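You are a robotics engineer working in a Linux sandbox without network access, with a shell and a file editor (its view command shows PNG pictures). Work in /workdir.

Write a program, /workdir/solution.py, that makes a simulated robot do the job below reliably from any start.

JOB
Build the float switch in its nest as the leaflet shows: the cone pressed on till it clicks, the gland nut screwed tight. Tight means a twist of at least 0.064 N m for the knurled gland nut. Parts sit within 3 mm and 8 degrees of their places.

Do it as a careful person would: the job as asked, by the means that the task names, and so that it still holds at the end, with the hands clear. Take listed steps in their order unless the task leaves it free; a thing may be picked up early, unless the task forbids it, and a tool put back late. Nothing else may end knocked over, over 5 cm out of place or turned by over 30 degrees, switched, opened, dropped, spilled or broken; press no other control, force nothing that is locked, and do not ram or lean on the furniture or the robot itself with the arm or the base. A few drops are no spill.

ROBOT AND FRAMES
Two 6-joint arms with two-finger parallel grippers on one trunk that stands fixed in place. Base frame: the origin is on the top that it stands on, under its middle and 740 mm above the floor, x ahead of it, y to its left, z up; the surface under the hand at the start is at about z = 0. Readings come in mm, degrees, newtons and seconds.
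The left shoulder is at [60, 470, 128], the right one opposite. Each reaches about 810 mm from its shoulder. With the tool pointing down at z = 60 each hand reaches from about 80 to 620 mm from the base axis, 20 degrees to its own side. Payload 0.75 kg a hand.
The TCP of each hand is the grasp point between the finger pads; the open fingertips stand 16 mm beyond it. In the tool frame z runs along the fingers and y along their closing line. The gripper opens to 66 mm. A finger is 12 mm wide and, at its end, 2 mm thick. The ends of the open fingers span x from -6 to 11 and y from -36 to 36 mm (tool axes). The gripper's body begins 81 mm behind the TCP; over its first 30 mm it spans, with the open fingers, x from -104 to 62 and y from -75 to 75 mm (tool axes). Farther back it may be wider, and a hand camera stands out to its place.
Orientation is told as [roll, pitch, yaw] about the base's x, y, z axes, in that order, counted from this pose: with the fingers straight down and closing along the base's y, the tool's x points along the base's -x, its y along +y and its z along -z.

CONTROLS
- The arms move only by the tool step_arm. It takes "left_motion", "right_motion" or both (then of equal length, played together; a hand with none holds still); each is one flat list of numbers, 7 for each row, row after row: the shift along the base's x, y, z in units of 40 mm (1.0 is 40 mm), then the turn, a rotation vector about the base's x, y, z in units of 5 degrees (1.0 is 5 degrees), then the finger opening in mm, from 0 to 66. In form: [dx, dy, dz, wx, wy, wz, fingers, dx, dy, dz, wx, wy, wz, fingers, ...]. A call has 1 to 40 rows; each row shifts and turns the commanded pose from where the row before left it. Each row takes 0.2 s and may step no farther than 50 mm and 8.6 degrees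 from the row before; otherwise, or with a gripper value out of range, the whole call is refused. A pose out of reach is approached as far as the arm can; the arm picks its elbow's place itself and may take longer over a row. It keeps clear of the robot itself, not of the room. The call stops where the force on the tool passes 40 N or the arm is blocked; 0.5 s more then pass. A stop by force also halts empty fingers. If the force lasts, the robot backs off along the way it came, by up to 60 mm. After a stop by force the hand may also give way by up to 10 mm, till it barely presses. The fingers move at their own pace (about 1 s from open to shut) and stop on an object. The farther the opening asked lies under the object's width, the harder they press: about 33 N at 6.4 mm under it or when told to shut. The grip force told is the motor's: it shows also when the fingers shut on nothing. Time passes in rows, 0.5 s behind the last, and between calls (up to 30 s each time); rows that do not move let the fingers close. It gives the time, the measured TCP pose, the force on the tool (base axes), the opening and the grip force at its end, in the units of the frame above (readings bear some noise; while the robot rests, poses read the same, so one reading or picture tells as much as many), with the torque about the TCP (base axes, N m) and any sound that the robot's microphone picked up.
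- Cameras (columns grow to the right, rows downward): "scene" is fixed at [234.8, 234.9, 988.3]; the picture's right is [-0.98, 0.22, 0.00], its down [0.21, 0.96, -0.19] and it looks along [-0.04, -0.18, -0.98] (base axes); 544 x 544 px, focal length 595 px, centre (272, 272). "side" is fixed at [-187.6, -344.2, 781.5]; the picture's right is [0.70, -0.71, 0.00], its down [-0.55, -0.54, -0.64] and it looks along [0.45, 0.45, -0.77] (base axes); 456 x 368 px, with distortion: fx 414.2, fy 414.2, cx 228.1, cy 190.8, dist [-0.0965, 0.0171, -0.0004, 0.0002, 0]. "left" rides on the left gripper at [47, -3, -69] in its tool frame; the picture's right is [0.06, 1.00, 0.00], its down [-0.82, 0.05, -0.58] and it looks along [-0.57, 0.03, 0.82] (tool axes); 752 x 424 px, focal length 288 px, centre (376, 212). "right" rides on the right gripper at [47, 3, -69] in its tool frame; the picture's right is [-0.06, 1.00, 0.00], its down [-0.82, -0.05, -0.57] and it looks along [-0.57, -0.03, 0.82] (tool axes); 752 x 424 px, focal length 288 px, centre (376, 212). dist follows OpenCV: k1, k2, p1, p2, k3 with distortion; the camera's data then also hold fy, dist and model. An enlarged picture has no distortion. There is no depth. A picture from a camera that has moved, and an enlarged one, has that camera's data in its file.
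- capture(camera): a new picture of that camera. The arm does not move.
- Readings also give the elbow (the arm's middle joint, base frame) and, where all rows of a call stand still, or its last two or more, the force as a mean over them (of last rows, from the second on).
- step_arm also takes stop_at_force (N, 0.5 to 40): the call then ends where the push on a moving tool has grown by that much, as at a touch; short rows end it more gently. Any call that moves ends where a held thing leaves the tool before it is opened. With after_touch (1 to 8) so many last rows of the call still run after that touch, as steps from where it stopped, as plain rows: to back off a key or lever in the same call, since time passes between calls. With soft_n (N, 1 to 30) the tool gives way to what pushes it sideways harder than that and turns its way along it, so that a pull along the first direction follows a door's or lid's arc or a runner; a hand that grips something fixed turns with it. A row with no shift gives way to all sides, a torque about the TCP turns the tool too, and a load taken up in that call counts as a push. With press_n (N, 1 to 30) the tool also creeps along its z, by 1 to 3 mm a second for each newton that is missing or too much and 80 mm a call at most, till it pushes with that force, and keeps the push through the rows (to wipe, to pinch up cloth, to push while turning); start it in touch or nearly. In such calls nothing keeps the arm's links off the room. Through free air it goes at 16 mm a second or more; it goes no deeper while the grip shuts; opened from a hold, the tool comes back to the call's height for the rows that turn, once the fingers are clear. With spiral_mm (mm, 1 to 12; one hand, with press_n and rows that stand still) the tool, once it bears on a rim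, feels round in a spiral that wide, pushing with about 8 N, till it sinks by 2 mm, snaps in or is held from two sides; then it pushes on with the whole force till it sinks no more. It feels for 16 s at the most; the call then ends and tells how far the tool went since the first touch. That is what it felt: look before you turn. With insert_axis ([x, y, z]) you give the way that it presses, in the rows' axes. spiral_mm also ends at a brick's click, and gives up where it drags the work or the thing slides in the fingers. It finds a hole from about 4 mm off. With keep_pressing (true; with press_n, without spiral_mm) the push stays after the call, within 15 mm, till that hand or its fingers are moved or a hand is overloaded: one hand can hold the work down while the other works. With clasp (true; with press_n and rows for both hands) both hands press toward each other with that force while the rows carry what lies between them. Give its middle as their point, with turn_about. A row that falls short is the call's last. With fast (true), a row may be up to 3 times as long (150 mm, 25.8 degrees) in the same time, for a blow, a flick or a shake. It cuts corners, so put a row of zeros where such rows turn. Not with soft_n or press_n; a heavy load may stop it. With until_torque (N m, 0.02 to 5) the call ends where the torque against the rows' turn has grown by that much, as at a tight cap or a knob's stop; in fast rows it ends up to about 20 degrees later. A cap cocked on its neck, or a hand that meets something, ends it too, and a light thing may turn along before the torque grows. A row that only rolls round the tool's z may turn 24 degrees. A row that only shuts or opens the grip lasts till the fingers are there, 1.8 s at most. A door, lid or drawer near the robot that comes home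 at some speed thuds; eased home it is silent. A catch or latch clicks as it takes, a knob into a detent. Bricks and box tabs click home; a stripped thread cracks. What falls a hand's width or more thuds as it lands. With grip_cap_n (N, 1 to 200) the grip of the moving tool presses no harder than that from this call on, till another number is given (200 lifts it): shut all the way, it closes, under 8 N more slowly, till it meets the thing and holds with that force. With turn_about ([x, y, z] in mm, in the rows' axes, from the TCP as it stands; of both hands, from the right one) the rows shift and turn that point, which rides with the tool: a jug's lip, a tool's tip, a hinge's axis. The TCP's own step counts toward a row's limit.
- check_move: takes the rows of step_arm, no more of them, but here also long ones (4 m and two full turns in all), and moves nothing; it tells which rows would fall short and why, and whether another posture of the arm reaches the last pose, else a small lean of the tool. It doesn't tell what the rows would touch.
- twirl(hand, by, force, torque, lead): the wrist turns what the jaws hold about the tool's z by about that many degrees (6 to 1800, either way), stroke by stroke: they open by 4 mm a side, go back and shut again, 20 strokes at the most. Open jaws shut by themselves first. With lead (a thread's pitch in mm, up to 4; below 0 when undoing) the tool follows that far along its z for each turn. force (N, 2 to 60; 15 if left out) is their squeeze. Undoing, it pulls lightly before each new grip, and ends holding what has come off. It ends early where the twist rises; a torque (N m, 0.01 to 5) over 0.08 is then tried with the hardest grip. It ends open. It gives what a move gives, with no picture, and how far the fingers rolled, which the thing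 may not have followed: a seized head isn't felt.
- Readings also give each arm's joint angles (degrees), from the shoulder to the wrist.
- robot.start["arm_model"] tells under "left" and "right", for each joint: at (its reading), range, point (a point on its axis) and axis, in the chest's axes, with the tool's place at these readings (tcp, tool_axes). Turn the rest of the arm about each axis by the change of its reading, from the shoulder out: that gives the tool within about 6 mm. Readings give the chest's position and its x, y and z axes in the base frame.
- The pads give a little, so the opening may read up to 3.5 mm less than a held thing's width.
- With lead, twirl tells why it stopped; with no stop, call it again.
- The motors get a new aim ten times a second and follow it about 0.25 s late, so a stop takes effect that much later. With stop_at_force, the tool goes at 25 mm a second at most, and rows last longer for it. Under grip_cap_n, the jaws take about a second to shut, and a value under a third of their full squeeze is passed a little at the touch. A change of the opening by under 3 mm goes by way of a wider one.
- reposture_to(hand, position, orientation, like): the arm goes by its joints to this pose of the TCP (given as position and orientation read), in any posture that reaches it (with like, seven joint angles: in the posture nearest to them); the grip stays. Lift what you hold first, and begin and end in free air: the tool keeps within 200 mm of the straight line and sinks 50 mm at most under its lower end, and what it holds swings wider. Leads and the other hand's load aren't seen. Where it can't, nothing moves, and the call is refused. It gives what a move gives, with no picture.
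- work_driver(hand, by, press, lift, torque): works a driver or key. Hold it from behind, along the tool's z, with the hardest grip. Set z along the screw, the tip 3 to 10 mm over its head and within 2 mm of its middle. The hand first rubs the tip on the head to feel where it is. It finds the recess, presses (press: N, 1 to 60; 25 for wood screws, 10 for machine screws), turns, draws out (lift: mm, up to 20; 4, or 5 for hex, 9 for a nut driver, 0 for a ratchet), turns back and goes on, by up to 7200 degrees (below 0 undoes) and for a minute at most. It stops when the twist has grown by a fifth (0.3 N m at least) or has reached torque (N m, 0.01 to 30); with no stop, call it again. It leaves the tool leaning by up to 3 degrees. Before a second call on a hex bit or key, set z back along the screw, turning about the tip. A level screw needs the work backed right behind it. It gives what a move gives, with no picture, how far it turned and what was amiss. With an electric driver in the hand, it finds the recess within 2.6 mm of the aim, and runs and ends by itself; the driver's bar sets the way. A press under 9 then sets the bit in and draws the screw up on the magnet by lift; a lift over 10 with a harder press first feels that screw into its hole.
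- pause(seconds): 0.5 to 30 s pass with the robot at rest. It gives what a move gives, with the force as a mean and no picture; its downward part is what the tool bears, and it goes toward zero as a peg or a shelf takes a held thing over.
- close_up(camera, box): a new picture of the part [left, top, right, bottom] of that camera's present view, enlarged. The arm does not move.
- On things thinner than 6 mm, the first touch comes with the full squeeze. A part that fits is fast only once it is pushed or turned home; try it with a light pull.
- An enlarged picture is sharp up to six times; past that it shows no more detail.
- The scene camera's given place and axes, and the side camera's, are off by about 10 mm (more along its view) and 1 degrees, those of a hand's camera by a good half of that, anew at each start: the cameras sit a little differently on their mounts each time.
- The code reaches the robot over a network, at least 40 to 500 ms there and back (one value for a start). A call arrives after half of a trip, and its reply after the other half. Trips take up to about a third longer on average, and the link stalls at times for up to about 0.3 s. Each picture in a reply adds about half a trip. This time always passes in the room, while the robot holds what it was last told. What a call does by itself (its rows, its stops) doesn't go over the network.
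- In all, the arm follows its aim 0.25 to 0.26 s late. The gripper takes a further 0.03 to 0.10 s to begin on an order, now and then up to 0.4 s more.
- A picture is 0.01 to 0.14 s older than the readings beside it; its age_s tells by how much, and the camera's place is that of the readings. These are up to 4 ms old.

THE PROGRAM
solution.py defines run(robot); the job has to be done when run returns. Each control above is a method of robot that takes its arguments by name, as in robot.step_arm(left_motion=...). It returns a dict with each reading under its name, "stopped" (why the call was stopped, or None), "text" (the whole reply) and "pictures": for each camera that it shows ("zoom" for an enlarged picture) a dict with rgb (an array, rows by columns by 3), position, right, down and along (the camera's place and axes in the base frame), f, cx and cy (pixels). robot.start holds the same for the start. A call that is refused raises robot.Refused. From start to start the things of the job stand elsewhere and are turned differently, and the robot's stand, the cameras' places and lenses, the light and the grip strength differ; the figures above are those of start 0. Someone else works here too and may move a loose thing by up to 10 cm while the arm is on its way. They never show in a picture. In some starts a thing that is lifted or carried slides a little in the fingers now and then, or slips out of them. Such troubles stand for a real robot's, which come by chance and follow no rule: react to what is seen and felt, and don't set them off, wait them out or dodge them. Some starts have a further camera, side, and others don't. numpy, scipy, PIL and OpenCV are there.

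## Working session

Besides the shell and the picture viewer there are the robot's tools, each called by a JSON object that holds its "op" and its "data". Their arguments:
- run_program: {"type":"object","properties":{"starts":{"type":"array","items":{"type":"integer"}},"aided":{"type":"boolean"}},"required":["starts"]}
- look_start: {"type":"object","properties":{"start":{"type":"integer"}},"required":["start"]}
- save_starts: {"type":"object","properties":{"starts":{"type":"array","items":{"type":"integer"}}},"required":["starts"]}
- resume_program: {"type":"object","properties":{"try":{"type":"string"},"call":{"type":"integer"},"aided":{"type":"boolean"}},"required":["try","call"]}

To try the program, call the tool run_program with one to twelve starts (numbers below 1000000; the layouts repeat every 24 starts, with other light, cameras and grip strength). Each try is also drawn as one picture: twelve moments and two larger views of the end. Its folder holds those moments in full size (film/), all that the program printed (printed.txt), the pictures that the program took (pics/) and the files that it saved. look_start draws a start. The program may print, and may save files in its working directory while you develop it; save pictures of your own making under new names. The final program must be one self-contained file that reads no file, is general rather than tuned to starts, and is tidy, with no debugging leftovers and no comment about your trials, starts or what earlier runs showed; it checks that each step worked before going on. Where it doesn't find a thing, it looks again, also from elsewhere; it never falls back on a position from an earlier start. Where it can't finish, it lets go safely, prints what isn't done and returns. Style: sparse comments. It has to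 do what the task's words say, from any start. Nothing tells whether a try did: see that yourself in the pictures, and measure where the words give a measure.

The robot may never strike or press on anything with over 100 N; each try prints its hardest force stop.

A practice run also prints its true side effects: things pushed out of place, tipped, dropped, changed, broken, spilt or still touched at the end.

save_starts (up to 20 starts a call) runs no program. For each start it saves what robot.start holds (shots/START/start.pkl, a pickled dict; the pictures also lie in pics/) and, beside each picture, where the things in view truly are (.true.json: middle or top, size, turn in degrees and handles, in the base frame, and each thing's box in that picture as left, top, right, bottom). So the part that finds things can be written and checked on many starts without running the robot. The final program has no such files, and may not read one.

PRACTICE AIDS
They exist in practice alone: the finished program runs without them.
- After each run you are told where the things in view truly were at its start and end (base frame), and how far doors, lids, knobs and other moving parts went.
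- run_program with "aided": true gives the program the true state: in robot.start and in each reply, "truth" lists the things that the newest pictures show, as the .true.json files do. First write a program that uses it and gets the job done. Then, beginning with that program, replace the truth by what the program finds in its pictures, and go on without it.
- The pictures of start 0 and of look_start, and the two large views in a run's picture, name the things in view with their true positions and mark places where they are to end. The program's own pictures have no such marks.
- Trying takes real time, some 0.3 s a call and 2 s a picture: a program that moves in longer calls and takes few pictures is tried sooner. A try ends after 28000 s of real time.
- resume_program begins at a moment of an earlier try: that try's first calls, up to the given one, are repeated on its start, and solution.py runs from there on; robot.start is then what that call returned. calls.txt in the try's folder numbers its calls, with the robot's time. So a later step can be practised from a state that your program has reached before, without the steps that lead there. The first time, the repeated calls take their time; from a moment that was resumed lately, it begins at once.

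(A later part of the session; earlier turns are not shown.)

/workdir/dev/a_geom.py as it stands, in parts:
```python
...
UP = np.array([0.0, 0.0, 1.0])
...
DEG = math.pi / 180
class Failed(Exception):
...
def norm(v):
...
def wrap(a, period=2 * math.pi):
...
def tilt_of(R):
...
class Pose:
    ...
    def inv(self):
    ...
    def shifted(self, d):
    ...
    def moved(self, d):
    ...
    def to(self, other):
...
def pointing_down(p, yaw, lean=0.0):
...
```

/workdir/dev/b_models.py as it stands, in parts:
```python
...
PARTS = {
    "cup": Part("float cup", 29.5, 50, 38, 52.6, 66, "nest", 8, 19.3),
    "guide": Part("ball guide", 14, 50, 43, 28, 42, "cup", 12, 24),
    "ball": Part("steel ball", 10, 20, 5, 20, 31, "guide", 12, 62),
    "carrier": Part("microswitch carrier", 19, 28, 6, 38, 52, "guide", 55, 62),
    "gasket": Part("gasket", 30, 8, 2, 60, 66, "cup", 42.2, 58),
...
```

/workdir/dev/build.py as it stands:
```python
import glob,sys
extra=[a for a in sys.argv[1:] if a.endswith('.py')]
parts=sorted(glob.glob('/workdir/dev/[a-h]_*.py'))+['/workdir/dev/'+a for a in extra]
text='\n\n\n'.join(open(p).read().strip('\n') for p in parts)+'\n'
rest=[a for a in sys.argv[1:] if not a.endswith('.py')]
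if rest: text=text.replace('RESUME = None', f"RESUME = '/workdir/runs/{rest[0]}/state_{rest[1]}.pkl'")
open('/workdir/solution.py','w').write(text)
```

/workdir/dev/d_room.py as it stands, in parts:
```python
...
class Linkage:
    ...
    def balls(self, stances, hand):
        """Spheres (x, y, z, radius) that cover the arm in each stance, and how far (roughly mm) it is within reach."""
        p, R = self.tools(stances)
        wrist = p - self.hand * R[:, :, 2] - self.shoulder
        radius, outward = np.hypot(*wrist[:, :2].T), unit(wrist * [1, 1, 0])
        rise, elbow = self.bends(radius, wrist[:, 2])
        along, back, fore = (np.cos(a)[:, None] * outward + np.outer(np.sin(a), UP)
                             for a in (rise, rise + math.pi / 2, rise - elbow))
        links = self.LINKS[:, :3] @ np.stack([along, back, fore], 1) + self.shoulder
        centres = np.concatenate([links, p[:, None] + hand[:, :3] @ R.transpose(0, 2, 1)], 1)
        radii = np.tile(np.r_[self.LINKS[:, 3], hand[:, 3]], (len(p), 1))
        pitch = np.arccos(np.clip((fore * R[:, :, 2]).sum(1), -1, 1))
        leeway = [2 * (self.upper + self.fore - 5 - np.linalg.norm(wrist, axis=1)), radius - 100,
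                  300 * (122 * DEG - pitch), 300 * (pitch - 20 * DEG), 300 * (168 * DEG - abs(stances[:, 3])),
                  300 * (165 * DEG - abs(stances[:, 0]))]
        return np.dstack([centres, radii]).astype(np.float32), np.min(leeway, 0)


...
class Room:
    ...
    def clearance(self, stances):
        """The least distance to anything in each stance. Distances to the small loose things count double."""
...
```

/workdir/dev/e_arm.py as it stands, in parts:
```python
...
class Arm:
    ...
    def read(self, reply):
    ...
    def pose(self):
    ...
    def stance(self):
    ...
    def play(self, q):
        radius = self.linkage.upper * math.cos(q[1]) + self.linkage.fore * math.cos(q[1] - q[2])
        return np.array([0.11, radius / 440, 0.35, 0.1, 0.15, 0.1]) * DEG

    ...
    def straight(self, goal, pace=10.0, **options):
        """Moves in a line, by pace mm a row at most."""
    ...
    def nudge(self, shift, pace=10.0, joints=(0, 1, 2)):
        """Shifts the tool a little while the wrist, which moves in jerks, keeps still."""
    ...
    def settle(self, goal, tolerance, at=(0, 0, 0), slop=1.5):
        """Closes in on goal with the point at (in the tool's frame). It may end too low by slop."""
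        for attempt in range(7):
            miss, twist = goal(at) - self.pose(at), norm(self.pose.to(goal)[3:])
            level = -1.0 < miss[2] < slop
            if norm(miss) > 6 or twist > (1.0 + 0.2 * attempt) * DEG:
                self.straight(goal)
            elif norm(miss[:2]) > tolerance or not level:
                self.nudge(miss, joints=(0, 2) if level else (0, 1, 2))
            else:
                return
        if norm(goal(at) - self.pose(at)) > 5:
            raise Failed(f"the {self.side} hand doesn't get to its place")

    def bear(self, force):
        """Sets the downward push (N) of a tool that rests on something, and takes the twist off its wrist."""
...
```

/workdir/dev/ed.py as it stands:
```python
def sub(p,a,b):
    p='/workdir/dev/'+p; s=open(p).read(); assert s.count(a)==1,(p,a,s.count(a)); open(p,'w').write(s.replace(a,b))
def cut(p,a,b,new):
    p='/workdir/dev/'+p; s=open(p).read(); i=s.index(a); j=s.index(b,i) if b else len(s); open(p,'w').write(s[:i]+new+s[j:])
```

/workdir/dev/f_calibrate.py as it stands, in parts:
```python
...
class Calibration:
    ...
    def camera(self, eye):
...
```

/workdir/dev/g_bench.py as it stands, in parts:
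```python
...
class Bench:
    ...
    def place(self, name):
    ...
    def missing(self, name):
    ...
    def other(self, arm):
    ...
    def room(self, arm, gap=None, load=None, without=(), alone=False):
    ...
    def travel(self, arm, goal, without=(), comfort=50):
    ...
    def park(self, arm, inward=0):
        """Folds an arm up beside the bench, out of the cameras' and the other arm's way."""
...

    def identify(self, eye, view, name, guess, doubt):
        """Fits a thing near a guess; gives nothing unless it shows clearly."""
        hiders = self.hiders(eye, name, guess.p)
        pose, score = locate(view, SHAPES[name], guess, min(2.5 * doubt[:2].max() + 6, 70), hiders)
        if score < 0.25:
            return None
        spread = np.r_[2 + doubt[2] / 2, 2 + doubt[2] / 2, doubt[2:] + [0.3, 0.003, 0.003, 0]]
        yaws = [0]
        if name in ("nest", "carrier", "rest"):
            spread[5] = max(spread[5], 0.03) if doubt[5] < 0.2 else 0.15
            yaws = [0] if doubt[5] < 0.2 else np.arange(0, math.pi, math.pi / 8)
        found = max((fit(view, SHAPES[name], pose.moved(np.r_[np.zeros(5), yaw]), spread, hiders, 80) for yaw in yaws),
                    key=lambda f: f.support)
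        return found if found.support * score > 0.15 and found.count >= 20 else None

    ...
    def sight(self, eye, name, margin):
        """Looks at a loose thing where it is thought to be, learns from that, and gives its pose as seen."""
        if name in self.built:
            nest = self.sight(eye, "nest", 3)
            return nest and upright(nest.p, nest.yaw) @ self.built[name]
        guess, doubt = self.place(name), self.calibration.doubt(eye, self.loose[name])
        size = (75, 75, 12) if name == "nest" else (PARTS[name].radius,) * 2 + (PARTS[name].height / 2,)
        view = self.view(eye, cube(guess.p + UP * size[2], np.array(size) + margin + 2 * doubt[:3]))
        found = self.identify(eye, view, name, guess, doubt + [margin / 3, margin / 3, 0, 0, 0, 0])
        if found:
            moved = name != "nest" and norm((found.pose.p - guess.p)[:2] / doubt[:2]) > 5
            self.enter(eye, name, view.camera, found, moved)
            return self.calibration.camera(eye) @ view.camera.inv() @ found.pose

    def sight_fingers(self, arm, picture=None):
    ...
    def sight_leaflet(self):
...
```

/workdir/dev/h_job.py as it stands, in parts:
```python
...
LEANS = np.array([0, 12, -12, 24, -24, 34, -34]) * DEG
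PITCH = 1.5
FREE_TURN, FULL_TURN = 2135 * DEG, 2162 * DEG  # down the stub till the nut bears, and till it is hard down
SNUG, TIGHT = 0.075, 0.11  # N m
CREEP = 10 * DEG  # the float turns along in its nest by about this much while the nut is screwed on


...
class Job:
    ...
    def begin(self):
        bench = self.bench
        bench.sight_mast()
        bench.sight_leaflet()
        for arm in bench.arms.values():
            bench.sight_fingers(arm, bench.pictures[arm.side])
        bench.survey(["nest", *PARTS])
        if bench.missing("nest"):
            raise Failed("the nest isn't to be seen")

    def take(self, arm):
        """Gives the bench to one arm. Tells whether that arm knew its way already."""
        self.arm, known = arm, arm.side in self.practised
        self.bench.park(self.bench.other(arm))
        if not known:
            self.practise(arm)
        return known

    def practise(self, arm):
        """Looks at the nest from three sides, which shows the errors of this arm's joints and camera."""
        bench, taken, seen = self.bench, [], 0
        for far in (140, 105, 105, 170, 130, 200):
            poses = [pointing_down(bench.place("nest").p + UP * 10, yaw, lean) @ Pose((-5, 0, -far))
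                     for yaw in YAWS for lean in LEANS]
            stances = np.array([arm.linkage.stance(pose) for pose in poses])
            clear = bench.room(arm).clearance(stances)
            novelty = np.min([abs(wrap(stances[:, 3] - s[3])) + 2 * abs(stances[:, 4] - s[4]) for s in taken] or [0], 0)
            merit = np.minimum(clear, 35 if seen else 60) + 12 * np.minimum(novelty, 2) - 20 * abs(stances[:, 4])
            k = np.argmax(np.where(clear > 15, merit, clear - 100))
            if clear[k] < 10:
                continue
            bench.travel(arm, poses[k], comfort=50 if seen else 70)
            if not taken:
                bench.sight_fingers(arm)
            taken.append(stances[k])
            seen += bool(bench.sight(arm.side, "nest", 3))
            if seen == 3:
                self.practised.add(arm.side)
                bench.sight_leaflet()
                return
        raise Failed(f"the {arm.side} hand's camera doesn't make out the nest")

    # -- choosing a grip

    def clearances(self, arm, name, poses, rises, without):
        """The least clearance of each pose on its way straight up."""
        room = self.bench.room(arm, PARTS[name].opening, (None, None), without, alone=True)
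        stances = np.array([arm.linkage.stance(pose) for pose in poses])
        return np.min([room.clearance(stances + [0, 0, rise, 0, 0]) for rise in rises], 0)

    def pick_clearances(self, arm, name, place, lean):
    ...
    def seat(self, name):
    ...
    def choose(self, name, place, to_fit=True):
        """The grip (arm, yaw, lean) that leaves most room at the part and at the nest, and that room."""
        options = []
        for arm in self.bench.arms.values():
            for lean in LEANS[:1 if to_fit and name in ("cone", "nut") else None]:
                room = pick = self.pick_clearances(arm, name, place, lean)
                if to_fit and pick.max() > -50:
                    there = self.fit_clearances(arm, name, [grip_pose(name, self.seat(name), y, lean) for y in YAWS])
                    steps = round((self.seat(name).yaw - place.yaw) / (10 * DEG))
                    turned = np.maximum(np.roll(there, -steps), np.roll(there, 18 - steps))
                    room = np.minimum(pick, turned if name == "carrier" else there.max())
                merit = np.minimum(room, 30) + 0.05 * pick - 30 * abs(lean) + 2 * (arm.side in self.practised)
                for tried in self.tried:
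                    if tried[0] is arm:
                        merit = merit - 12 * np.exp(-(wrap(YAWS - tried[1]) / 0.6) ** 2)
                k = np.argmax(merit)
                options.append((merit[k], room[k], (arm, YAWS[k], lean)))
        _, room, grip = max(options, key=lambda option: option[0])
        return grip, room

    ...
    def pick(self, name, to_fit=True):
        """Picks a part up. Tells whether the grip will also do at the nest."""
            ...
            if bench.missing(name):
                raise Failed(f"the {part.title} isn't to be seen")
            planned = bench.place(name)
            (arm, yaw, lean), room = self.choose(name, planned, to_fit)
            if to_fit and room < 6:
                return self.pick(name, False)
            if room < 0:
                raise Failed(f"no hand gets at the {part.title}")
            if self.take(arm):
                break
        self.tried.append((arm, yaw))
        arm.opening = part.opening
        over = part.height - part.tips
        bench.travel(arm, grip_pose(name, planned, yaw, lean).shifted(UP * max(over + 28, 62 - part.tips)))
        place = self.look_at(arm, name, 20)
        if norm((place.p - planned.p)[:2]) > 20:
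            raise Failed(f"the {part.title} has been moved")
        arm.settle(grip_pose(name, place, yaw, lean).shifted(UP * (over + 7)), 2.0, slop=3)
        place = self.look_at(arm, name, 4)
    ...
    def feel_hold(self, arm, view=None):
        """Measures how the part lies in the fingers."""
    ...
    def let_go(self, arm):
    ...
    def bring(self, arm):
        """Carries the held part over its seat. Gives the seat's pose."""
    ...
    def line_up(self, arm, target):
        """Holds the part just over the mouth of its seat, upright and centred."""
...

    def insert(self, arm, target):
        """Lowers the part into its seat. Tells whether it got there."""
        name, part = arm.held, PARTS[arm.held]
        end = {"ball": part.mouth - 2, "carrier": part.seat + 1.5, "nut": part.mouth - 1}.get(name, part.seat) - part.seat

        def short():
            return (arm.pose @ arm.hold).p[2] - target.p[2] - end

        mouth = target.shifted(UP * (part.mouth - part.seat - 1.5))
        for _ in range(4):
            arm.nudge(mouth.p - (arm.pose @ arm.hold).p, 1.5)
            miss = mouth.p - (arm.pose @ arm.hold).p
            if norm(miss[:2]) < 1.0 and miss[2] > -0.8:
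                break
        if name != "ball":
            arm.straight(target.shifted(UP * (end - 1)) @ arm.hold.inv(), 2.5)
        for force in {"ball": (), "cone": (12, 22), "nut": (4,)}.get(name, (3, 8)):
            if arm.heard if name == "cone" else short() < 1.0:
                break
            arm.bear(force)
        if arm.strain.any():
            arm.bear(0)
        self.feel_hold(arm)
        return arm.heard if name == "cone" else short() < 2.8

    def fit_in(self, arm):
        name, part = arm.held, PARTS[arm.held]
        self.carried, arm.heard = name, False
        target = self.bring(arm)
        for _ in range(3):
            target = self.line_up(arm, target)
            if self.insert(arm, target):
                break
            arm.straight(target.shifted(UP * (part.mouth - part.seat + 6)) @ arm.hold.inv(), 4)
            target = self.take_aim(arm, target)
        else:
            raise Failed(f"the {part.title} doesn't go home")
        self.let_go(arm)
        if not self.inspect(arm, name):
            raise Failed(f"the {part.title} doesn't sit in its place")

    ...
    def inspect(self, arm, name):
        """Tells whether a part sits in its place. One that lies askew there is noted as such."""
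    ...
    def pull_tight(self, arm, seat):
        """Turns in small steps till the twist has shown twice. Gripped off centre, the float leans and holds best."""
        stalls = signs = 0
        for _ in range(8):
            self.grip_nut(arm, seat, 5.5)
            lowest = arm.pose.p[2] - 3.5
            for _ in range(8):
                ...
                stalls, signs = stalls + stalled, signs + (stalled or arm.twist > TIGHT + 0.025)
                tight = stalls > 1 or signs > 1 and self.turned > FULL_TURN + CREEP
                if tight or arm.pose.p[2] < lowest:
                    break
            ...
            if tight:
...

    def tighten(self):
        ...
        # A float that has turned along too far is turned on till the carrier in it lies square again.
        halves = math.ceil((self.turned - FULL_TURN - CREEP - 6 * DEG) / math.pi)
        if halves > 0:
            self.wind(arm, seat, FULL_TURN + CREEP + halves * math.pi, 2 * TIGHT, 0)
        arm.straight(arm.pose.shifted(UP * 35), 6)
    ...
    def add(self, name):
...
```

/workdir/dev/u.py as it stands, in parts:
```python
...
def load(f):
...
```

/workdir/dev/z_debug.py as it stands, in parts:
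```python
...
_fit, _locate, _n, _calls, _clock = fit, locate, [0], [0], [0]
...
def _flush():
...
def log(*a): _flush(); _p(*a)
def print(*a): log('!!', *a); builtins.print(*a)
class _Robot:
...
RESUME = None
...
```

```bash
cd /workdir; python3 - <<'E'
import glob,re,collections
D=collections.defaultdict(list)
for f in glob.glob('runs/03[34]*/log.txt')+glob.glob('runs/025*/log.txt'):
    for l in open(f):
        m=re.match(r'\s+\[(\d+)\] (\w+) sup ([\d.]+) n (\d+) loc ([\d.]+)',l)
        if m and float(m[5])>0: D[m[2]].append((float(m[3]),float(m[5]),int(m[4]),f.split('/')[1]+':'+m[1]))
for k,v in D.items():
    v.sort(key=lambda x:x[0]*x[1])
    print(k,len(v),[x for x in v if 0.04<x[0]*x[1]<0.24][:26])
E
cat dev/c_fit.py | sed -n '1,200p'
```

```text
nest 124 [(0.16, 0.26, 286, '034_start6:59'), (0.2, 0.25, 226, '034_start6:80'), (0.2, 0.27, 226, '034_start6:66'), (0.19, 0.33, 227, '034_start6:77'), (0.27, 0.33, 416, '034_start6:87'), (0.27, 0.34, 418, '034_start6:73'), (0.23, 0.51, 237, '034_start6:72'), (0.25, 0.53, 103, '034_start8:62'), (0.25, 0.56, 233, '034_start6:86'), (0.51, 0.33, 288, '034_start6:60'), (0.34, 0.54, 215, '034_start6:93'), (0.33, 0.56, 450, '034_start6:4'), (0.34, 0.65, 246, '034_start6:65'), (0.37, 0.61, 232, '034_start6:79')]
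cup 59 [(0.22, 0.73, 653, '033_start19:5'), (0.22, 0.9, 517, '034_start8:5'), (0.23, 0.89, 602, '034_start9:5'), (0.26, 0.84, 521, '034_start1:6'), (0.25, 0.88, 558, '033_start5:5'), (0.25, 0.88, 683, '034_start3:5'), (0.26, 0.88, 636, '033_start2:5'), (0.26, 0.88, 497, '025_start20:5'), (0.25, 0.92, 536, '025_start11:5'), (0.27, 0.86, 513, '033_start7:6'), (0.25, 0.93, 607, '034_start0:5'), (0.26, 0.9, 599, '034_start6:5')]
cone 60 []
carrier 44 []
guide 55 [(0.18, 0.37, 135, '033_start5:24'), (0.18, 0.51, 48, '034_start0:9')]
rest 14 []
nut 49 [(0.22, 0.66, 115, '034_start0:82'), (0.27, 0.57, 107, '033_start5:80'), (0.29, 0.63, 90, '034_start3:61'), (0.27, 0.68, 99, '033_start2:10'), (0.29, 0.66, 67, '025_start20:13'), (0.25, 0.77, 117, '025_start11:62'), (0.33, 0.59, 82, '034_start3:10'), (0.31, 0.65, 190, '034_start3:62'), (0.24, 0.84, 200, '033_start7:58'), (0.28, 0.73, 193, '034_start0:78'), (0.37, 0.56, 79, '034_start8:10'), (0.28, 0.74, 193, '033_start19:59'), (0.28, 0.77, 117, '033_start5:73'), (0.28, 0.79, 97, '033_start19:58'), (0.29, 0.78, 111, '025_start4:65'), (0.31, 0.73, 97, '025_start20:75'), (0.31, 0.74, 178, '025_start15:64'), (0.32, 0.72, 95, '033_start7:62'), (0.36, 0.65, 198, '033_start5:81')]
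gasket 203 []
ball 42 [(0.24, 0.76, 65, '025_start4:38'), (0.25, 0.74, 62, '034_start8:32'), (0.27, 0.75, 64, '025_start15:32'), (0.26, 0.78, 62, '033_start19:33'), (0.28, 0.73, 62, '025_start11:36'), (0.27, 0.77, 61, '033_start5:34'), (0.27, 0.78, 67, '034_start1:34'), (0.28, 0.78, 62, '034_start6:32'), (0.27, 0.82, 64, '034_start9:32')]

# ---------------------------------------------------------------- pictures

def ramp(x, low, high):
    return np.clip((x - low) / (high - low), 0, 1)


class View:
    """A picture with its camera. Colours are scaled so that the bench mat looks the same in any light."""
    MAT = np.array([62.0, 118.0, 86.0])

    def __init__(self, picture, camera=None, gain=None):
        self.camera = camera or self.told_camera(picture)
        self.f = float(picture["f"])
        self.centre = np.array([picture["cx"], picture["cy"]], float) - 0.5
        raw = np.asarray(picture["rgb"], np.float32)
        self.size = np.array(raw.shape[1::-1])
        self.gain = self.mat_gain(raw) if gain is None else gain
        self.image = cv2.GaussianBlur(raw, (0, 0), 0.7) * self.gain.astype(np.float32)

    @staticmethod
    def told_camera(picture):
        u, _, v = np.linalg.svd(np.column_stack([picture[k] for k in ("right", "down", "along")]))
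        return Pose(picture["position"], u @ v)

    @classmethod
    def mat_gain(cls, raw):
        small = cv2.blur(raw, (5, 5))[::4, ::4].reshape(-1, 3)
        green = small[(small[:, 1] > 1.3 * small[:, 0]) & (small[:, 1] > 1.08 * small[:, 2]) & (small[:, 1] > 25)]
        return cls.MAT / np.median(green, 0) if len(green) > 200 else np.ones(3)

    def project(self, points):
        local = self.camera.inv()(points)
        return self.centre + self.f * local[..., :2] / np.maximum(local[..., 2:], 1e-3)

    def rays(self, uv):
        xy = (np.asarray(uv, float) - self.centre) / self.f
        return unit(np.concatenate([xy, np.ones_like(xy[..., :1])], -1)) @ self.camera.R.T

    def on_level(self, uv, z):
        rays = self.rays(uv)
        return self.camera.p + rays * (z - self.camera.p[2]) / rays[..., 2:]

    def within(self, uv, margin=0):
        return ((uv >= margin) & (uv <= self.size - 1 - margin)).all(-1)

    def scale(self, point):
        """Pixels per mm at a point."""
        return self.f / max(self.camera.inv()(point)[2], 1.0)

    def sample(self, uv, image=None):
        uv = uv.astype(np.float32)
        return cv2.remap(self.image if image is None else image, uv[..., 0], uv[..., 1], cv2.INTER_LINEAR,
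                         borderMode=cv2.BORDER_REPLICATE)


def likeness(colour, rgb):
    """How well (0 to 1) colours fit a colour's name."""
    r, g, b = rgb[..., 0] + 4, rgb[..., 1] + 4, rgb[..., 2] + 4
    if colour == "orange":
        return ramp(r / g, 1.1, 1.35) * ramp(r / b, 1.5, 2.2)
    if colour == "blue":
        return ramp(b / r, 1.5, 2.0) * ramp(b / g, 1.2, 1.5)
    if colour == "tan":
        return ramp(r / b, 1.3, 1.55) * ramp(r / g, 1.35, 1.22) * ramp(r / g, 0.95, 1.05)
    if colour == "dark":
        return ramp(g - r, 42, 15) * ramp(g, 105, 75) * ramp(b / r, 2.0, 1.6) * ramp(r / b, 1.9, 1.45)
    mat = ramp(g / r, 1.25, 1.55) * ramp(g / b, 1.05, 1.2)
    if colour == "mat":
        return mat
    plain = (1 - mat) * ramp(r / b, 1.9, 1.45) * ramp(b / r, 2.0, 1.55)
    if colour == "black":
        return ramp(g, 85, 55) * np.maximum(plain, ramp(g, 45, 30) * ramp(r / b, 1.9, 1.45) * ramp(b / r, 2.0, 1.55))
    if colour == "white":
        return plain * ramp(g, 90, 150)
    return plain


class Fit:
    def __init__(self, pose, support=0.0, count=0, information=None):
        self.pose, self.support, self.count, self.information = pose, support, count, information


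def visible_edges(view, solids, pose, hiders, spacing):
    """Edge points in view: place, pixel, pixel normal, colour, and whether the thing lies on either side."""
    eye = pose.inv()(view.camera.p)
    step = spacing / view.scale(pose.p)
    parts = [solid.edges(eye, step) for solid in solids]
    colours = np.concatenate([[solid.colour] * len(part) for solid, part in zip(solids, parts)])
    edges = np.vstack(parts)
    points = pose(edges[:, :3])
    uv = view.project(points)
    along = view.project(points + 0.1 * edges[:, 3:6] @ pose.R.T) - uv
    lifted = points + 0.15 * edges[:, 6:] @ pose.R.T - view.camera.p
    far = np.linalg.norm(lifted, axis=1)
    keep = view.within(uv, 3) & (np.linalg.norm(along, axis=1) > 0.02 * view.scale(pose.p))
    keep[keep] = depth_of([(solids, pose), *hiders], view.camera.p, unit(lifted[keep])) > far[keep] - 0.1
    points, uv, colours, far = points[keep], uv[keep], colours[keep], far[keep]
    normal = unit(along[keep][:, ::-1] * [1, -1])
    own, free = [], np.ones(len(uv), bool)
    for side in (-2.0, 2.0):
        rays = view.rays(uv + side * normal)
        own.append(np.isfinite(depth_of([(solids, pose)], view.camera.p, rays)))
        free &= depth_of(hiders, view.camera.p, rays) > far - 1
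    return points[free], uv[free], normal[free], colours[free], np.column_stack(own)[free]


def edge_candidates(view, uv, normal, colours, own, reach, best=4):
    """For each edge point the offsets and weights of the likeliest picture edges along its normal."""
    offsets = np.arange(-reach - 3, reach + 4, dtype=float)
    tangent = normal[:, ::-1] * [1, -1]
    line = uv[:, None] + offsets[:, None] * normal[:, None]
    profile = sum(view.sample(line + k * tangent[:, None]) for k in (-2.4, -0.8, 0.8, 2.4)) / 4
    slope = np.linalg.norm(profile[:, 2:] - profile[:, :-2], axis=2)
    left, mid, right = slope[:, 1:-3], slope[:, 2:-2], slope[:, 3:-1]
    weight = mid ** 2 / (mid ** 2 + 12.0 ** 2) * ((mid >= left) & (mid > right)) * view.within(line[:, 3:-3], 1)
    sides = profile[:, :-6], profile[:, 6:]
    for colour in set(colours):
        rows = colours == colour
        like = [likeness(colour, side[rows]) for side in sides]
        mat = [likeness("mat", side[rows]) for side in sides]
        factor = 0.1 + 0.9 * np.maximum(*like)
        for k in (0, 1):
            factor = factor * np.where(own[rows, k, None], 1 - 0.8 * mat[k], 1 - 0.5 * like[k])
        weight[rows] *= factor
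    place = offsets[3:-3] + np.clip((left - right) / (2 * np.minimum(left + right - 2 * mid, -1e-6)), -0.5, 0.5)
    order = np.argsort(-weight, axis=1)[:, :best]
    return np.take_along_axis(place, order, 1), np.take_along_axis(weight, order, 1)


def pixel_jacobian(view, points, normal, origin):
    local = view.camera.inv()(points)
    push = np.column_stack([normal, -(normal * local[:, :2]).sum(1) / local[:, 2]]) * view.f / local[:, 2:]
    push = push @ view.camera.R.T
    return np.hstack([push, np.cross(points - origin, push)])


def fit(view, solids, guess, spread, hiders=(), tries=40):
    """Fits a shape to the edges in a picture. spread is the guess's doubt: 3 shifts (mm), 3 turns (rad)."""
    spread = np.array(spread, float)
    prior = np.diag(1 / spread ** 2)
    pose, result = guess, Fit(guess)
    random = np.random.default_rng(0)
    for stage in range(4):
        points, uv, normal, colours, own = visible_edges(view, solids, pose, hiders, 5.0)
        if len(uv) < 12:
            return Fit(guess)
        J = pixel_jacobian(view, points, normal, pose.p)
        doubt = np.percentile(np.linalg.norm(J * spread, axis=1), 80)
        reach = int(np.clip(2.2 * doubt, 5, 70)) if stage == 0 else (8, 4, 4)[stage - 1]
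        place, weight = edge_candidates(view, uv, normal, colours, own, reach, 6 if stage == 0 else 3)
        back = pose.to(guess)
        steps = np.zeros((tries if stage == 0 else 1, 6))
        steps[1:] = random.normal(size=(len(steps) - 1, 6)) * spread
        outer = (J[:, :, None] * J[:, None]).reshape(-1, 36)
        for width in np.geomspace(max(reach / 5, 1.2), 1.5 if stage == 0 else 0.8, 10 if stage == 0 else 5):
            miss = place - (steps @ J.T)[:, :, None]
            w = weight * np.exp(-0.5 * (miss / width) ** 2)
            w /= w.sum(2, keepdims=True) + 0.1
            information = (w.sum(2) @ outer).reshape(-1, 6, 6) / (3 * width) ** 2
            pull = (w * place).sum(2) @ J / (3 * width) ** 2 + prior @ back
            steps = np.linalg.solve(information + prior, pull[..., None])[..., 0]
        miss = place - (steps @ J.T)[:, :, None]
        match = (weight * np.exp(-0.5 * (miss / 1.3) ** 2)).max(2)
        k = np.argmax(match.sum(1) - (((steps - back) / spread) ** 2).sum(1))
        pose = pose.moved(steps[k])
        result = Fit(pose, float(match[k].mean()), len(uv), information[k])
    return result


def refit(view, solids, guess, narrow, wide, hiders):
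    """Fits a shape close to the guess, unless it clearly fits better farther off."""
    near, far = (fit(view, solids, guess, spread, hiders, 80) for spread in (narrow, wide))
    if far.support < 0.4:
        far = max(far, fit(view, solids, guess, 2 * np.array(wide), hiders, 200), key=lambda f: f.support)
    return far if far.support > near.support + 0.1 else near


def locate(view, solids, guess, reach, hiders=()):
    """Slides a shape's coloured silhouette up to reach mm across the picture; gives the best pose and its score."""
    edges = np.vstack([solid.edges(guess.inv()(view.camera.p), 4.0)[:, :3] for solid in solids])
    outline = view.project(guess(edges))
    low, high = outline.min(0), outline.max(0)
    cell = max((high - low).max() / 60, 0.7)
    scale = view.scale(guess.p) / cell
    band, shift = max(2, int(4 * scale)), int(math.ceil(reach * scale))
    pad = band + shift + 1
    u, v = (low[k] + cell * np.arange(-pad, (high - low)[k] / cell + pad) for k in (0, 1))
    grid = np.stack(np.meshgrid(u, v), -1)
    rgb = view.sample(grid, cv2.blur(view.image, (int(cell) | 1,) * 2))
    seen = view.within(grid)
    if hiders:
        seen &= (depth_of(hiders, view.camera.p, view.rays(grid).reshape(-1, 3)) > norm(guess.p - view.camera.p)
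                 ).reshape(seen.shape)
    inner = grid[shift:len(v) - shift, shift:len(u) - shift]
    rays = view.rays(inner).reshape(-1, 3)
    depths = np.array([depth_of([([solid], guess)], view.camera.p, rays).reshape(inner.shape[:2]) for solid in solids])
    body = np.isfinite(depths.min(0))
    rim = ndimage.binary_dilation(body, iterations=band) & ~body
```

```bash
cd /workdir; python3 - <<'E'
exec(open('/workdir/dev/ed.py').read())
# nut counts
sub('h_job.py','''FREE_TURN, FULL_TURN = 2135 * DEG, 2162 * DEG  # down the stub till the nut bears, and till it is hard down
SNUG, TIGHT = 0.075, 0.11  # N m
CREEP = 10 * DEG  # the float turns along in its nest by about this much while the nut is screwed on
''','''FREE_TURN, FULL_TURN = 2135 * DEG, 2175 * DEG  # the fingers' turn till the nut bears, and till it is hard down
CREEP = 15 * DEG  # the float turns along in its nest by about this much meanwhile
SNUG, TIGHT = 0.075, 0.11  # N m
''')
sub('h_job.py','self.turned > FULL_TURN + CREEP','self.turned > FULL_TURN - 3 * DEG')
sub('h_job.py','(self.turned - FULL_TURN - CREEP - 6 * DEG)','(self.turned - FULL_TURN - 7 * DEG)')
sub('h_job.py','FULL_TURN + CREEP + halves * math.pi','FULL_TURN + halves * math.pi')
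# practise
cut('h_job.py','''        if bench.missing("nest"):
            raise Failed("the nest isn't to be seen")''','    # -- choosing a grip','''        if bench.missing("nest"):
            raise Failed("the nest isn't to be seen")
        for arm in sorted(bench.arms.values(), key=lambda a: norm(a.linkage.shoulder - bench.place("nest").p)):
            self.practise(arm, "nest")

    def take(self, arm):
        """Gives the bench to one arm."""
        self.bench.park(self.bench.other(arm))
        self.arm = arm

    def practise(self, arm, name):
        """Looks at a thing from three sides, which shows the errors of this arm's joints and camera."""
        bench, taken, seen = self.bench, [], 0
        for far in (140, 105, 105, 170, 130, 200):
            poses = [pointing_down(bench.place(name).p + UP * 10, yaw, lean) @ Pose((0.3 * far - 28, 0, -far))
                     for yaw in YAWS for lean in LEANS]
            stances = np.array([arm.linkage.stance(pose) for pose in poses])
            clear = bench.room(arm, alone=True).clearance(stances)
            novelty = np.min([abs(wrap(stances[:, 3] - s[3])) + 2 * abs(stances[:, 4] - s[4]) for s in taken] or [0], 0)
            merit = np.minimum(clear, 35 if seen else 60) + 12 * np.minimum(novelty, 2) - 20 * abs(stances[:, 4])
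            k = np.argmax(merit)
            if clear[k] < (15 if seen else 25):
                continue
            self.take(arm)
            bench.travel(arm, poses[k], comfort=50 if seen else 70)
            if not taken:
                bench.sight_fingers(arm)
            taken.append(stances[k])
            seen += bool(bench.sight(arm.side, name, 3))
            if seen == 3:
                self.practised.add(arm.side)
                bench.sight_leaflet()
                return

''')
sub('h_job.py','''            if self.take(arm):
                break
''','''            if arm.side in self.practised:
                break
            self.practise(arm, name)
            if arm.side not in self.practised:
                raise Failed(f"the {arm.side} hand's camera doesn't make out the {part.title}")
        self.take(arm)
''')
sub('h_job.py','''                merit = np.minimum(room, 30) + 0.05 * pick - 30 * abs(lean) + 2 * (arm.side in self.practised)
''','''                merit = np.minimum(room, 30) + 0.05 * pick - 30 * abs(lean) + 2 * (arm is self.arm) - stretch
''')
sub('h_job.py','''        for arm in self.bench.arms.values():
            for lean in LEANS[:1 if''','''        for arm in self.bench.arms.values():
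            stretch = max(arm.linkage.stance(self.seat(name))[1] - 460, 0) / 15 * to_fit
            for lean in LEANS[:1 if''')
# identify
sub('g_bench.py','def identify(self, eye, view, name, guess, doubt):','def identify(self, eye, view, name, guess, doubt, least=0.15):')
sub('g_bench.py','found.support * score > 0.15 and','found.support * score > least and')
sub('g_bench.py','''        found = self.identify(eye, view, name, guess, doubt + [margin / 3, margin / 3, 0, 0, 0, 0])
''','''        least = {"nest": 0.25, "nut": 0.11, "ball": 0.11}.get(name, 0.15)
        found = self.identify(eye, view, name, guess, doubt + [margin / 3, margin / 3, 0, 0, 0, 0], least)
''')
# play and settling
sub('e_arm.py','''        return np.array([0.11, radius / 440, 0.35, 0.1, 0.15, 0.1]) * DEG''','''        return np.array([0.11, radius / 440, np.interp(radius, (440, 560), (0.33, 0.1)), 0.1, 0.15, 0.1]) * DEG''')
cut('e_arm.py','        for attempt in range(7):','        if norm(goal(at) - self.pose(at)) > 5:','''        gain, before = 1.0, np.zeros(3)
        for attempt in range(9):
            miss, twist = goal(at) - self.pose(at), norm(self.pose.to(goal)[3:])
            level = -1.0 < miss[2] < slop
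            if miss @ before < -0.5 * (before @ before):
                gain = max(0.7 * gain, 0.4)
            if norm(miss) * gain > 6 or twist > (1.0 + 0.2 * attempt) * DEG:
                self.straight(goal)
            elif norm(miss[:2]) > tolerance or not level:
                self.nudge(gain * miss, joints=(0, 2) if level else (0, 1, 2))
            else:
                return
            before = miss
''')
sub('d_room.py','leeway = [2 * (self.upper + self.fore - 5 - np.linalg.norm(wrist, axis=1))','leeway = [self.upper + self.fore - 3 - np.linalg.norm(wrist, axis=1)')
E
grep -n "leeway" dev/d_room.py; sed -n '90,170p' dev/d_room.py
```

```text
70:        leeway = [self.upper + self.fore - 3 - np.linalg.norm(wrist, axis=1), radius - 100,
73:        return np.dstack([centres, radii]).astype(np.float32), np.min(leeway, 0)
117:        balls, leeway = self.linkage.balls(np.atleast_2d(stances), self.hand)
129:        return np.minimum(np.hstack(distances).min(1), 2 * leeway)


LEAFLET = Block("white", np.vstack([leaflet_face([-210, 210], [0, 306]), [(-210, 100, 0), (210, 100, 0)],
                                    [(-210, 62, 265), (210, 62, 265)]]))
POLE = np.array([-4.0, 0, 110]), unit(np.array([-0.335, 0, 1])), 17.0


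def post_distance(balls, posts):
    """From each sphere to the nearest of some upright cylinders (x, y, radius, height)."""
    if not len(posts):
        return np.full(balls.shape[:-1], np.inf)
    x, y, radius, height = np.array(posts, np.float32).T
    aside = np.hypot(balls[..., :1] - x, balls[..., 1:2] - y) - radius
    above = balls[..., 2:3] - height
    distance = np.hypot(np.maximum(aside, 0), np.maximum(above, 0)) + np.minimum(np.maximum(aside, above), 0)
    return distance.min(-1) - balls[..., 3]


class Room:
    """What one arm must keep clear of: fixed posts, loose things as posts, the leaflet, the pole and the other arm."""

    def __init__(self, linkage, hand, fixed, loose, leaflet, other):
        self.linkage, self.hand = linkage, hand
        self.fixed, self.loose, self.leaflet, self.other = fixed, loose, leaflet, other

    def clearance(self, stances):
        """The least distance to anything in each stance. Distances to the small loose things count double."""
        balls, leeway = self.linkage.balls(np.atleast_2d(stances), self.hand)
        centres, radii = balls[..., :3], balls[..., 3]
        foot, axis, radius = POLE
        local = self.leaflet.inv()(centres)
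        hand = balls[:, -len(self.hand):]
        distances = [post_distance(hand, self.fixed), 2 * post_distance(hand, self.loose),
                     np.linalg.norm(np.cross(centres - foot, axis), axis=-1) - radius - radii,
                     (local @ LEAFLET.planes[:, :3].T + LEAFLET.planes[:, 3]).max(-1) - radii]
        if len(self.other):
            squares = ((centres ** 2).sum(-1)[..., None] + (self.other[:, :3] ** 2).sum(-1)
                       - 2 * centres @ self.other[:, :3].T)
            distances.append((np.sqrt(np.abs(squares)) - self.other[:, 3]).min(-1) - radii)
        return np.minimum(np.hstack(distances).min(1), 2 * leeway)

    def route(self, start, goal, comfort):
        """Corner stances from start to goal that keep their distance, and the least clearance on the way."""
        scale = np.array([400, 1, 1, 100, 400.0])
        share = ((np.arange(10) + 0.5) / 10)[:, None]
        random = np.random.default_rng(0)

        def judge(vias):
            corners = np.concatenate([np.tile(start, (len(vias), 1, 1)), vias, np.tile(goal, (len(vias), 1, 1))], 1)
            legs = np.diff(corners, axis=1)
            stances = corners[:, :-1, None] + share * legs[:, :, None]
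            clear = self.clearance(stances.reshape(-1, 5)).reshape(stances.shape[:3])
            lack = np.maximum(1 - clear / comfort, 0)
            cost = (1 + 10 * lack ** 2).mean(2) * np.linalg.norm(legs * scale, axis=2)
            return cost.sum(1) + 100 * np.maximum(ends - clear.min((1, 2)), 0), clear.min((1, 2))

        ends = min(0.6 * comfort, *self.clearance([start, goal]))
        best = start + np.array([[1 / 3], [2 / 3]]) * (goal - start)
        cost, clear = judge(best[None])
        if clear[0] >= comfort:
            return [start, goal], clear[0]
        high = np.array([start, goal])
        high[:, 2] = max(start[2], goal[2])
        for attempt in range(3):
            for spread in (140, 140, 90, 60, 40, 25, 15):
                vias = random.normal(size=(60, 2, 5)) * (random.random((60, 2, 5)) < 0.5) * spread / scale
                vias[:30] += best
                vias[30:] += high if spread > 100 else best
                vias[0], vias[30] = best, high
                vias[..., 2] = np.maximum(vias[..., 2], min(start[2], goal[2]))
                cost, clear = judge(vias)
                best = vias[np.argmin(cost)]
            if clear[np.argmin(cost)] > min(ends - 3, 10):
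                break
        return [start, *best, goal], clear[np.argmin(cost)]
```

```bash
cd /workdir; python3 - <<'E'
exec(open('/workdir/dev/ed.py').read())
sub('h_job.py','''            k = np.argmax(merit)
            if clear[k] < (15 if seen else 25):
                continue
''','''            merit[clear < (15 if seen else 25)] = -np.inf
            k = np.argmax(merit)
            if np.isinf(merit[k]):
                continue
''')
cut('h_job.py','    def insert(','    def fit_in(','''    def insert(self, arm, target):
        """Lowers the part into its seat. The ball, and the gasket, which wedges easily, only go into its mouth."""
        name, part = arm.held, PARTS[arm.held]
        depth = {"ball": 2, "gasket": 4, "carrier": 5.5, "nut": 1}.get(name, part.mouth - part.seat)
        mouth = target.shifted(UP * (part.mouth - part.seat))

        def short():
            return (arm.pose @ arm.hold).p[2] - mouth.p[2] + depth

        entry = mouth.p - UP * (3 if name == "gasket" else 1.5)
        for _ in range(4):
            arm.nudge(entry - (arm.pose @ arm.hold).p, 1.5)
            miss = entry - (arm.pose @ arm.hold).p
            if norm(miss[:2]) < 1.0 and miss[2] > -0.8:
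                break
        if name not in ("ball", "gasket"):
            arm.straight(mouth.shifted(-UP * (depth + 1)) @ arm.hold.inv(), 2.5)
            for force in {"cone": (12, 22), "nut": (4,)}.get(name, (3, 8)):
                if arm.heard if name == "cone" else short() < 1.0:
                    break
                arm.bear(force)
        if arm.strain.any():
            arm.bear(0)
        self.feel_hold(arm)
        return arm.heard if name == "cone" else short() < 2.8 and tilt_of((arm.pose @ arm.hold).R) < 5 * DEG

''')
E
cat > dev/n9.py <<'E'
def run(robot):
    job, _calls[0], _n[0] = pickle.load(open(RESUME, 'rb')); r = _Robot(robot); job.bench.robot = r
    for arm in job.bench.arms.values(): arm.robot = r
    try:
        job.fit_in(job.arm)
    except Exception: log(traceback.format_exc())
    _flush()
E
python3 dev/build.py z_debug.py n9.py 034_start8 146; ls runs/034_start6/state*
```

```text
runs/034_start6/state_109.pkl
runs/034_start6/state_120.pkl
runs/034_start6/state_137.pkl
runs/034_start6/state_14.pkl
runs/034_start6/state_146.pkl
runs/034_start6/state_163.pkl
runs/034_start6/state_175.pkl
runs/034_start6/state_203.pkl
runs/034_start6/state_219.pkl
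runs/034_start6/state_234.pkl
runs/034_start6/state_249.pkl
runs/034_start6/state_264.pkl
runs/034_start6/state_279.pkl
runs/034_start6/state_36.pkl
runs/034_start6/state_52.pkl
runs/034_start6/state_61.pkl
runs/034_start6/state_79.pkl
runs/034_start6/state_95.pkl
```

{"op": "resume_program", "data": {"try": "034_start8", "call": 146}}

```text
start 8: the program ran to its end; ended at 246 s after 17 calls; force stops 0; side effects: none; picture: runs/036_start8/film.png
truly, at the start (base frame, mm): float cup middle [156.0, -287.0, 25.0], turned -9.0 degrees; ball guide middle [243.0, -235.0, 25.0], turned -70.0 degrees; steel ball middle [281.0, -134.0, 10.0], turned 22.0 degrees; microswitch carrier middle [198.0, -101.0, 13.0], turned -120.0 degrees; float gasket middle [58.0, -117.0, 4.0], turned 49.0 degrees; float cone middle [-112.0, 163.0, 30.0], turned 129.0 degrees; knurled gland nut middle [76.0, 149.0, 11.0], turned -173.0 degrees; ball rest middle [332.0, -191.0, 6.0], turned 135.0 degrees
truly, at the end (base frame, mm): float cup middle [126.0, -56.0, 33.0], turned 12.0 degrees; ball guide middle [126.0, -56.0, 36.0], turned -40.0 degrees; steel ball middle [126.0, -56.0, 21.0], turned -9.0 degrees; microswitch carrier middle [126.0, -57.0, 66.0], turned -35.0 degrees; float gasket middle [126.0, -56.0, 46.0], turned 82.0 degrees; float cone middle [-112.0, 163.0, 30.0], turned 129.0 degrees; knurled gland nut middle [76.0, 149.0, 11.0], turned -173.0 degrees; ball rest middle [332.0, -191.0, 6.0], turned 135.0 degrees; leaflet middle [-124.0, -248.0, 133.0], turned 139.0 degrees
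```

```bash
cd /workdir; cat runs/036_start8/log.txt | cut -c1-170; cat > dev/n9.py <<'E'
def run(robot):
    job, _calls[0], _n[0] = pickle.load(open(RESUME, 'rb')); r = _Robot(robot); job.bench.robot = r
    for arm in job.bench.arms.values(): arm.robot = r
    try:
        for dx, dy, tilt in ((1.2, 0, 0), (-1.2, 0, 0), (0, 1.3, 0), (0, -1.3, 0), (0, 0, 3), (2.2, 0, 0), (0, 2.2, 0), (-2.2, 0, 0)):
            log('TRIAL', dx, dy, tilt)
            arm = job.arm
            if not arm.held: job.tried = []; job.pick('gasket'); arm = job.arm
            target = job.line_up(arm, job.bring(arm))
            target = target.moved(np.r_[arm.pose.R[:, 0] * dx * [1, 1, 0] + arm.pose.R[:, 1] * dy, arm.pose.R[:, 1] * tilt * DEG])
            arm.settle(target.shifted(UP * 19.3) @ arm.hold.inv(), 0.45, arm.hold.p, 2.5)
            job.insert(arm, target)
            job.let_go(arm)
            if not job.inspect(arm, 'gasket'): break
    except Exception: log(traceback.format_exc())
    _flush()
E
python3 dev/build.py z_debug.py n9.py 034_start8 146
```

```text
== (right) #146 t0
travel(right, [123.76 -59.7  120.77]) -> None miss [ 0.34 -0.03  0.97 -0.22 -0.41 -0.08] stance [ 81.22 415.3  119.81   3.65 -11.92] #147(+1) t227
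   [45] gasket sup 0.55 n 510 loc 0.00 at [ 2.11  0.22 17.67] tilt [-12.2   -0.25] yaw -135
   [45] cup sup 0.79 n 373 loc 0.00 at [122.99 -57.35   8.09] tilt [0.04 0.09] yaw 145
landmark(right, ., gasket, [124.04 -57.82  42.2 ]) -> [123.02 -57.27  42.28]  #148(+0) t227
settle([122.99 -58.97 120.81], 1.50, [ 2.1   0.21 17.69], 4) -> None miss [-0.73 -0.04  1.07] [ 0.36 -0.36 -0.18] #148(+0) t227
settle([122.99 -58.97  79.31], 1.00, [ 2.1   0.21 17.69], 2) -> None miss [-0.24 -0.6   1.24] [ 0.2  -0.04 -0.19] #150(+2) t230
   [46] gasket sup 0.55 n 488 loc 0.00 at [ 2.13  0.19 17.7 ] tilt [-12.23  -0.32] yaw -135
   [46] cup sup 0.75 n 277 loc 0.00 at [123.41 -57.46   8.15] tilt [0.07 0.34] yaw 145
landmark(right, ., gasket, [123.02 -57.27  42.28]) -> [123.48 -57.17  42.32]  #151(+0) t230
settle([123.41 -58.87  79.37], 0.45, [ 2.13  0.19 17.7 ], 2.50) -> None miss [-0.29 -0.11  1.59] [ 0.16 -0.07 -0.07] #154(+3) t234
line_up(right, [123.02 -57.27  42.28]) -> [123.48 -57.17  42.32] gap 58.8 F [-0.5 -0.7 -6.1] foot [123.77 -57.06  60.03] tilt [0.07 0.16] #154(+6) t234
   [47] gasket sup 0.62 n 223 loc 0.00 at [ 2.24  0.18 17.8 ] tilt [-14.03  -0.54] yaw -134
insert(right, [123.48 -57.17  42.32]) -> True gap 58.8 F [-0.3 -2.5 -6.3] foot [123.57 -56.19  54.  ] tilt [0.35 2.09] #159(+5) t239
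set_fingers(64.50) -> None gap 64.8 sq 0.0 F [-0.7 -0.9 -4.2] z 72.9 #160(+1) t241
travel(right, [124.04 -33.82 120.  ]) -> None miss [ 1.07 -0.05  0.73 -0.04 -0.44  0.15] stance [ 81.79 440.84 119.27   8.06  -0.04] #162(+1) t246
   [48] cup sup 0.81 n 402 loc 0.00 at [123.15 -57.07   7.41] tilt [0.07 0.13] yaw 145
landmark(right, ., gasket, [124.04 -57.82  42.2 ]) -> [123.21 -56.95  41.69]  #163(+0) t246
   [49] gasket sup 0.65 n 192 loc 0.00 at [122.9  -57.16  41.  ] tilt [-0.84 -0.31] yaw 150
inspect(right, gasket) -> True  #163(+2) t246
fit_in(right) -> None  #163(+17) t246
```

{"op": "resume_program", "data": {"try": "034_start8", "call": 146}}

```text
start 8: the program ran to its end; ended at 358 s after 101 calls; force stops 0; side effects: none; picture: runs/037_start8/film.png
truly, at the start (base frame, mm): float cup middle [156.0, -287.0, 25.0], turned -9.0 degrees; ball guide middle [243.0, -235.0, 25.0], turned -70.0 degrees; steel ball middle [281.0, -134.0, 10.0], turned 22.0 degrees; microswitch carrier middle [198.0, -101.0, 13.0], turned -120.0 degrees; float gasket middle [58.0, -117.0, 4.0], turned 49.0 degrees; float cone middle [-112.0, 163.0, 30.0], turned 129.0 degrees; knurled gland nut middle [76.0, 149.0, 11.0], turned -173.0 degrees; ball rest middle [332.0, -191.0, 6.0], turned 135.0 degrees
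truly, at the end (base frame, mm): float cup middle [127.0, -57.0, 33.0], turned 12.0 degrees; microswitch carrier middle [126.0, -57.0, 66.0], turned -35.0 degrees; float gasket middle [127.0, -57.0, 52.0], turned 82.0 degrees; float cone middle [-112.0, 163.0, 30.0], turned 129.0 degrees; knurled gland nut middle [76.0, 149.0, 11.0], turned -173.0 degrees; ball rest middle [332.0, -191.0, 6.0], turned 135.0 degrees; leaflet middle [-124.0, -248.0, 133.0], turned 139.0 degrees
```

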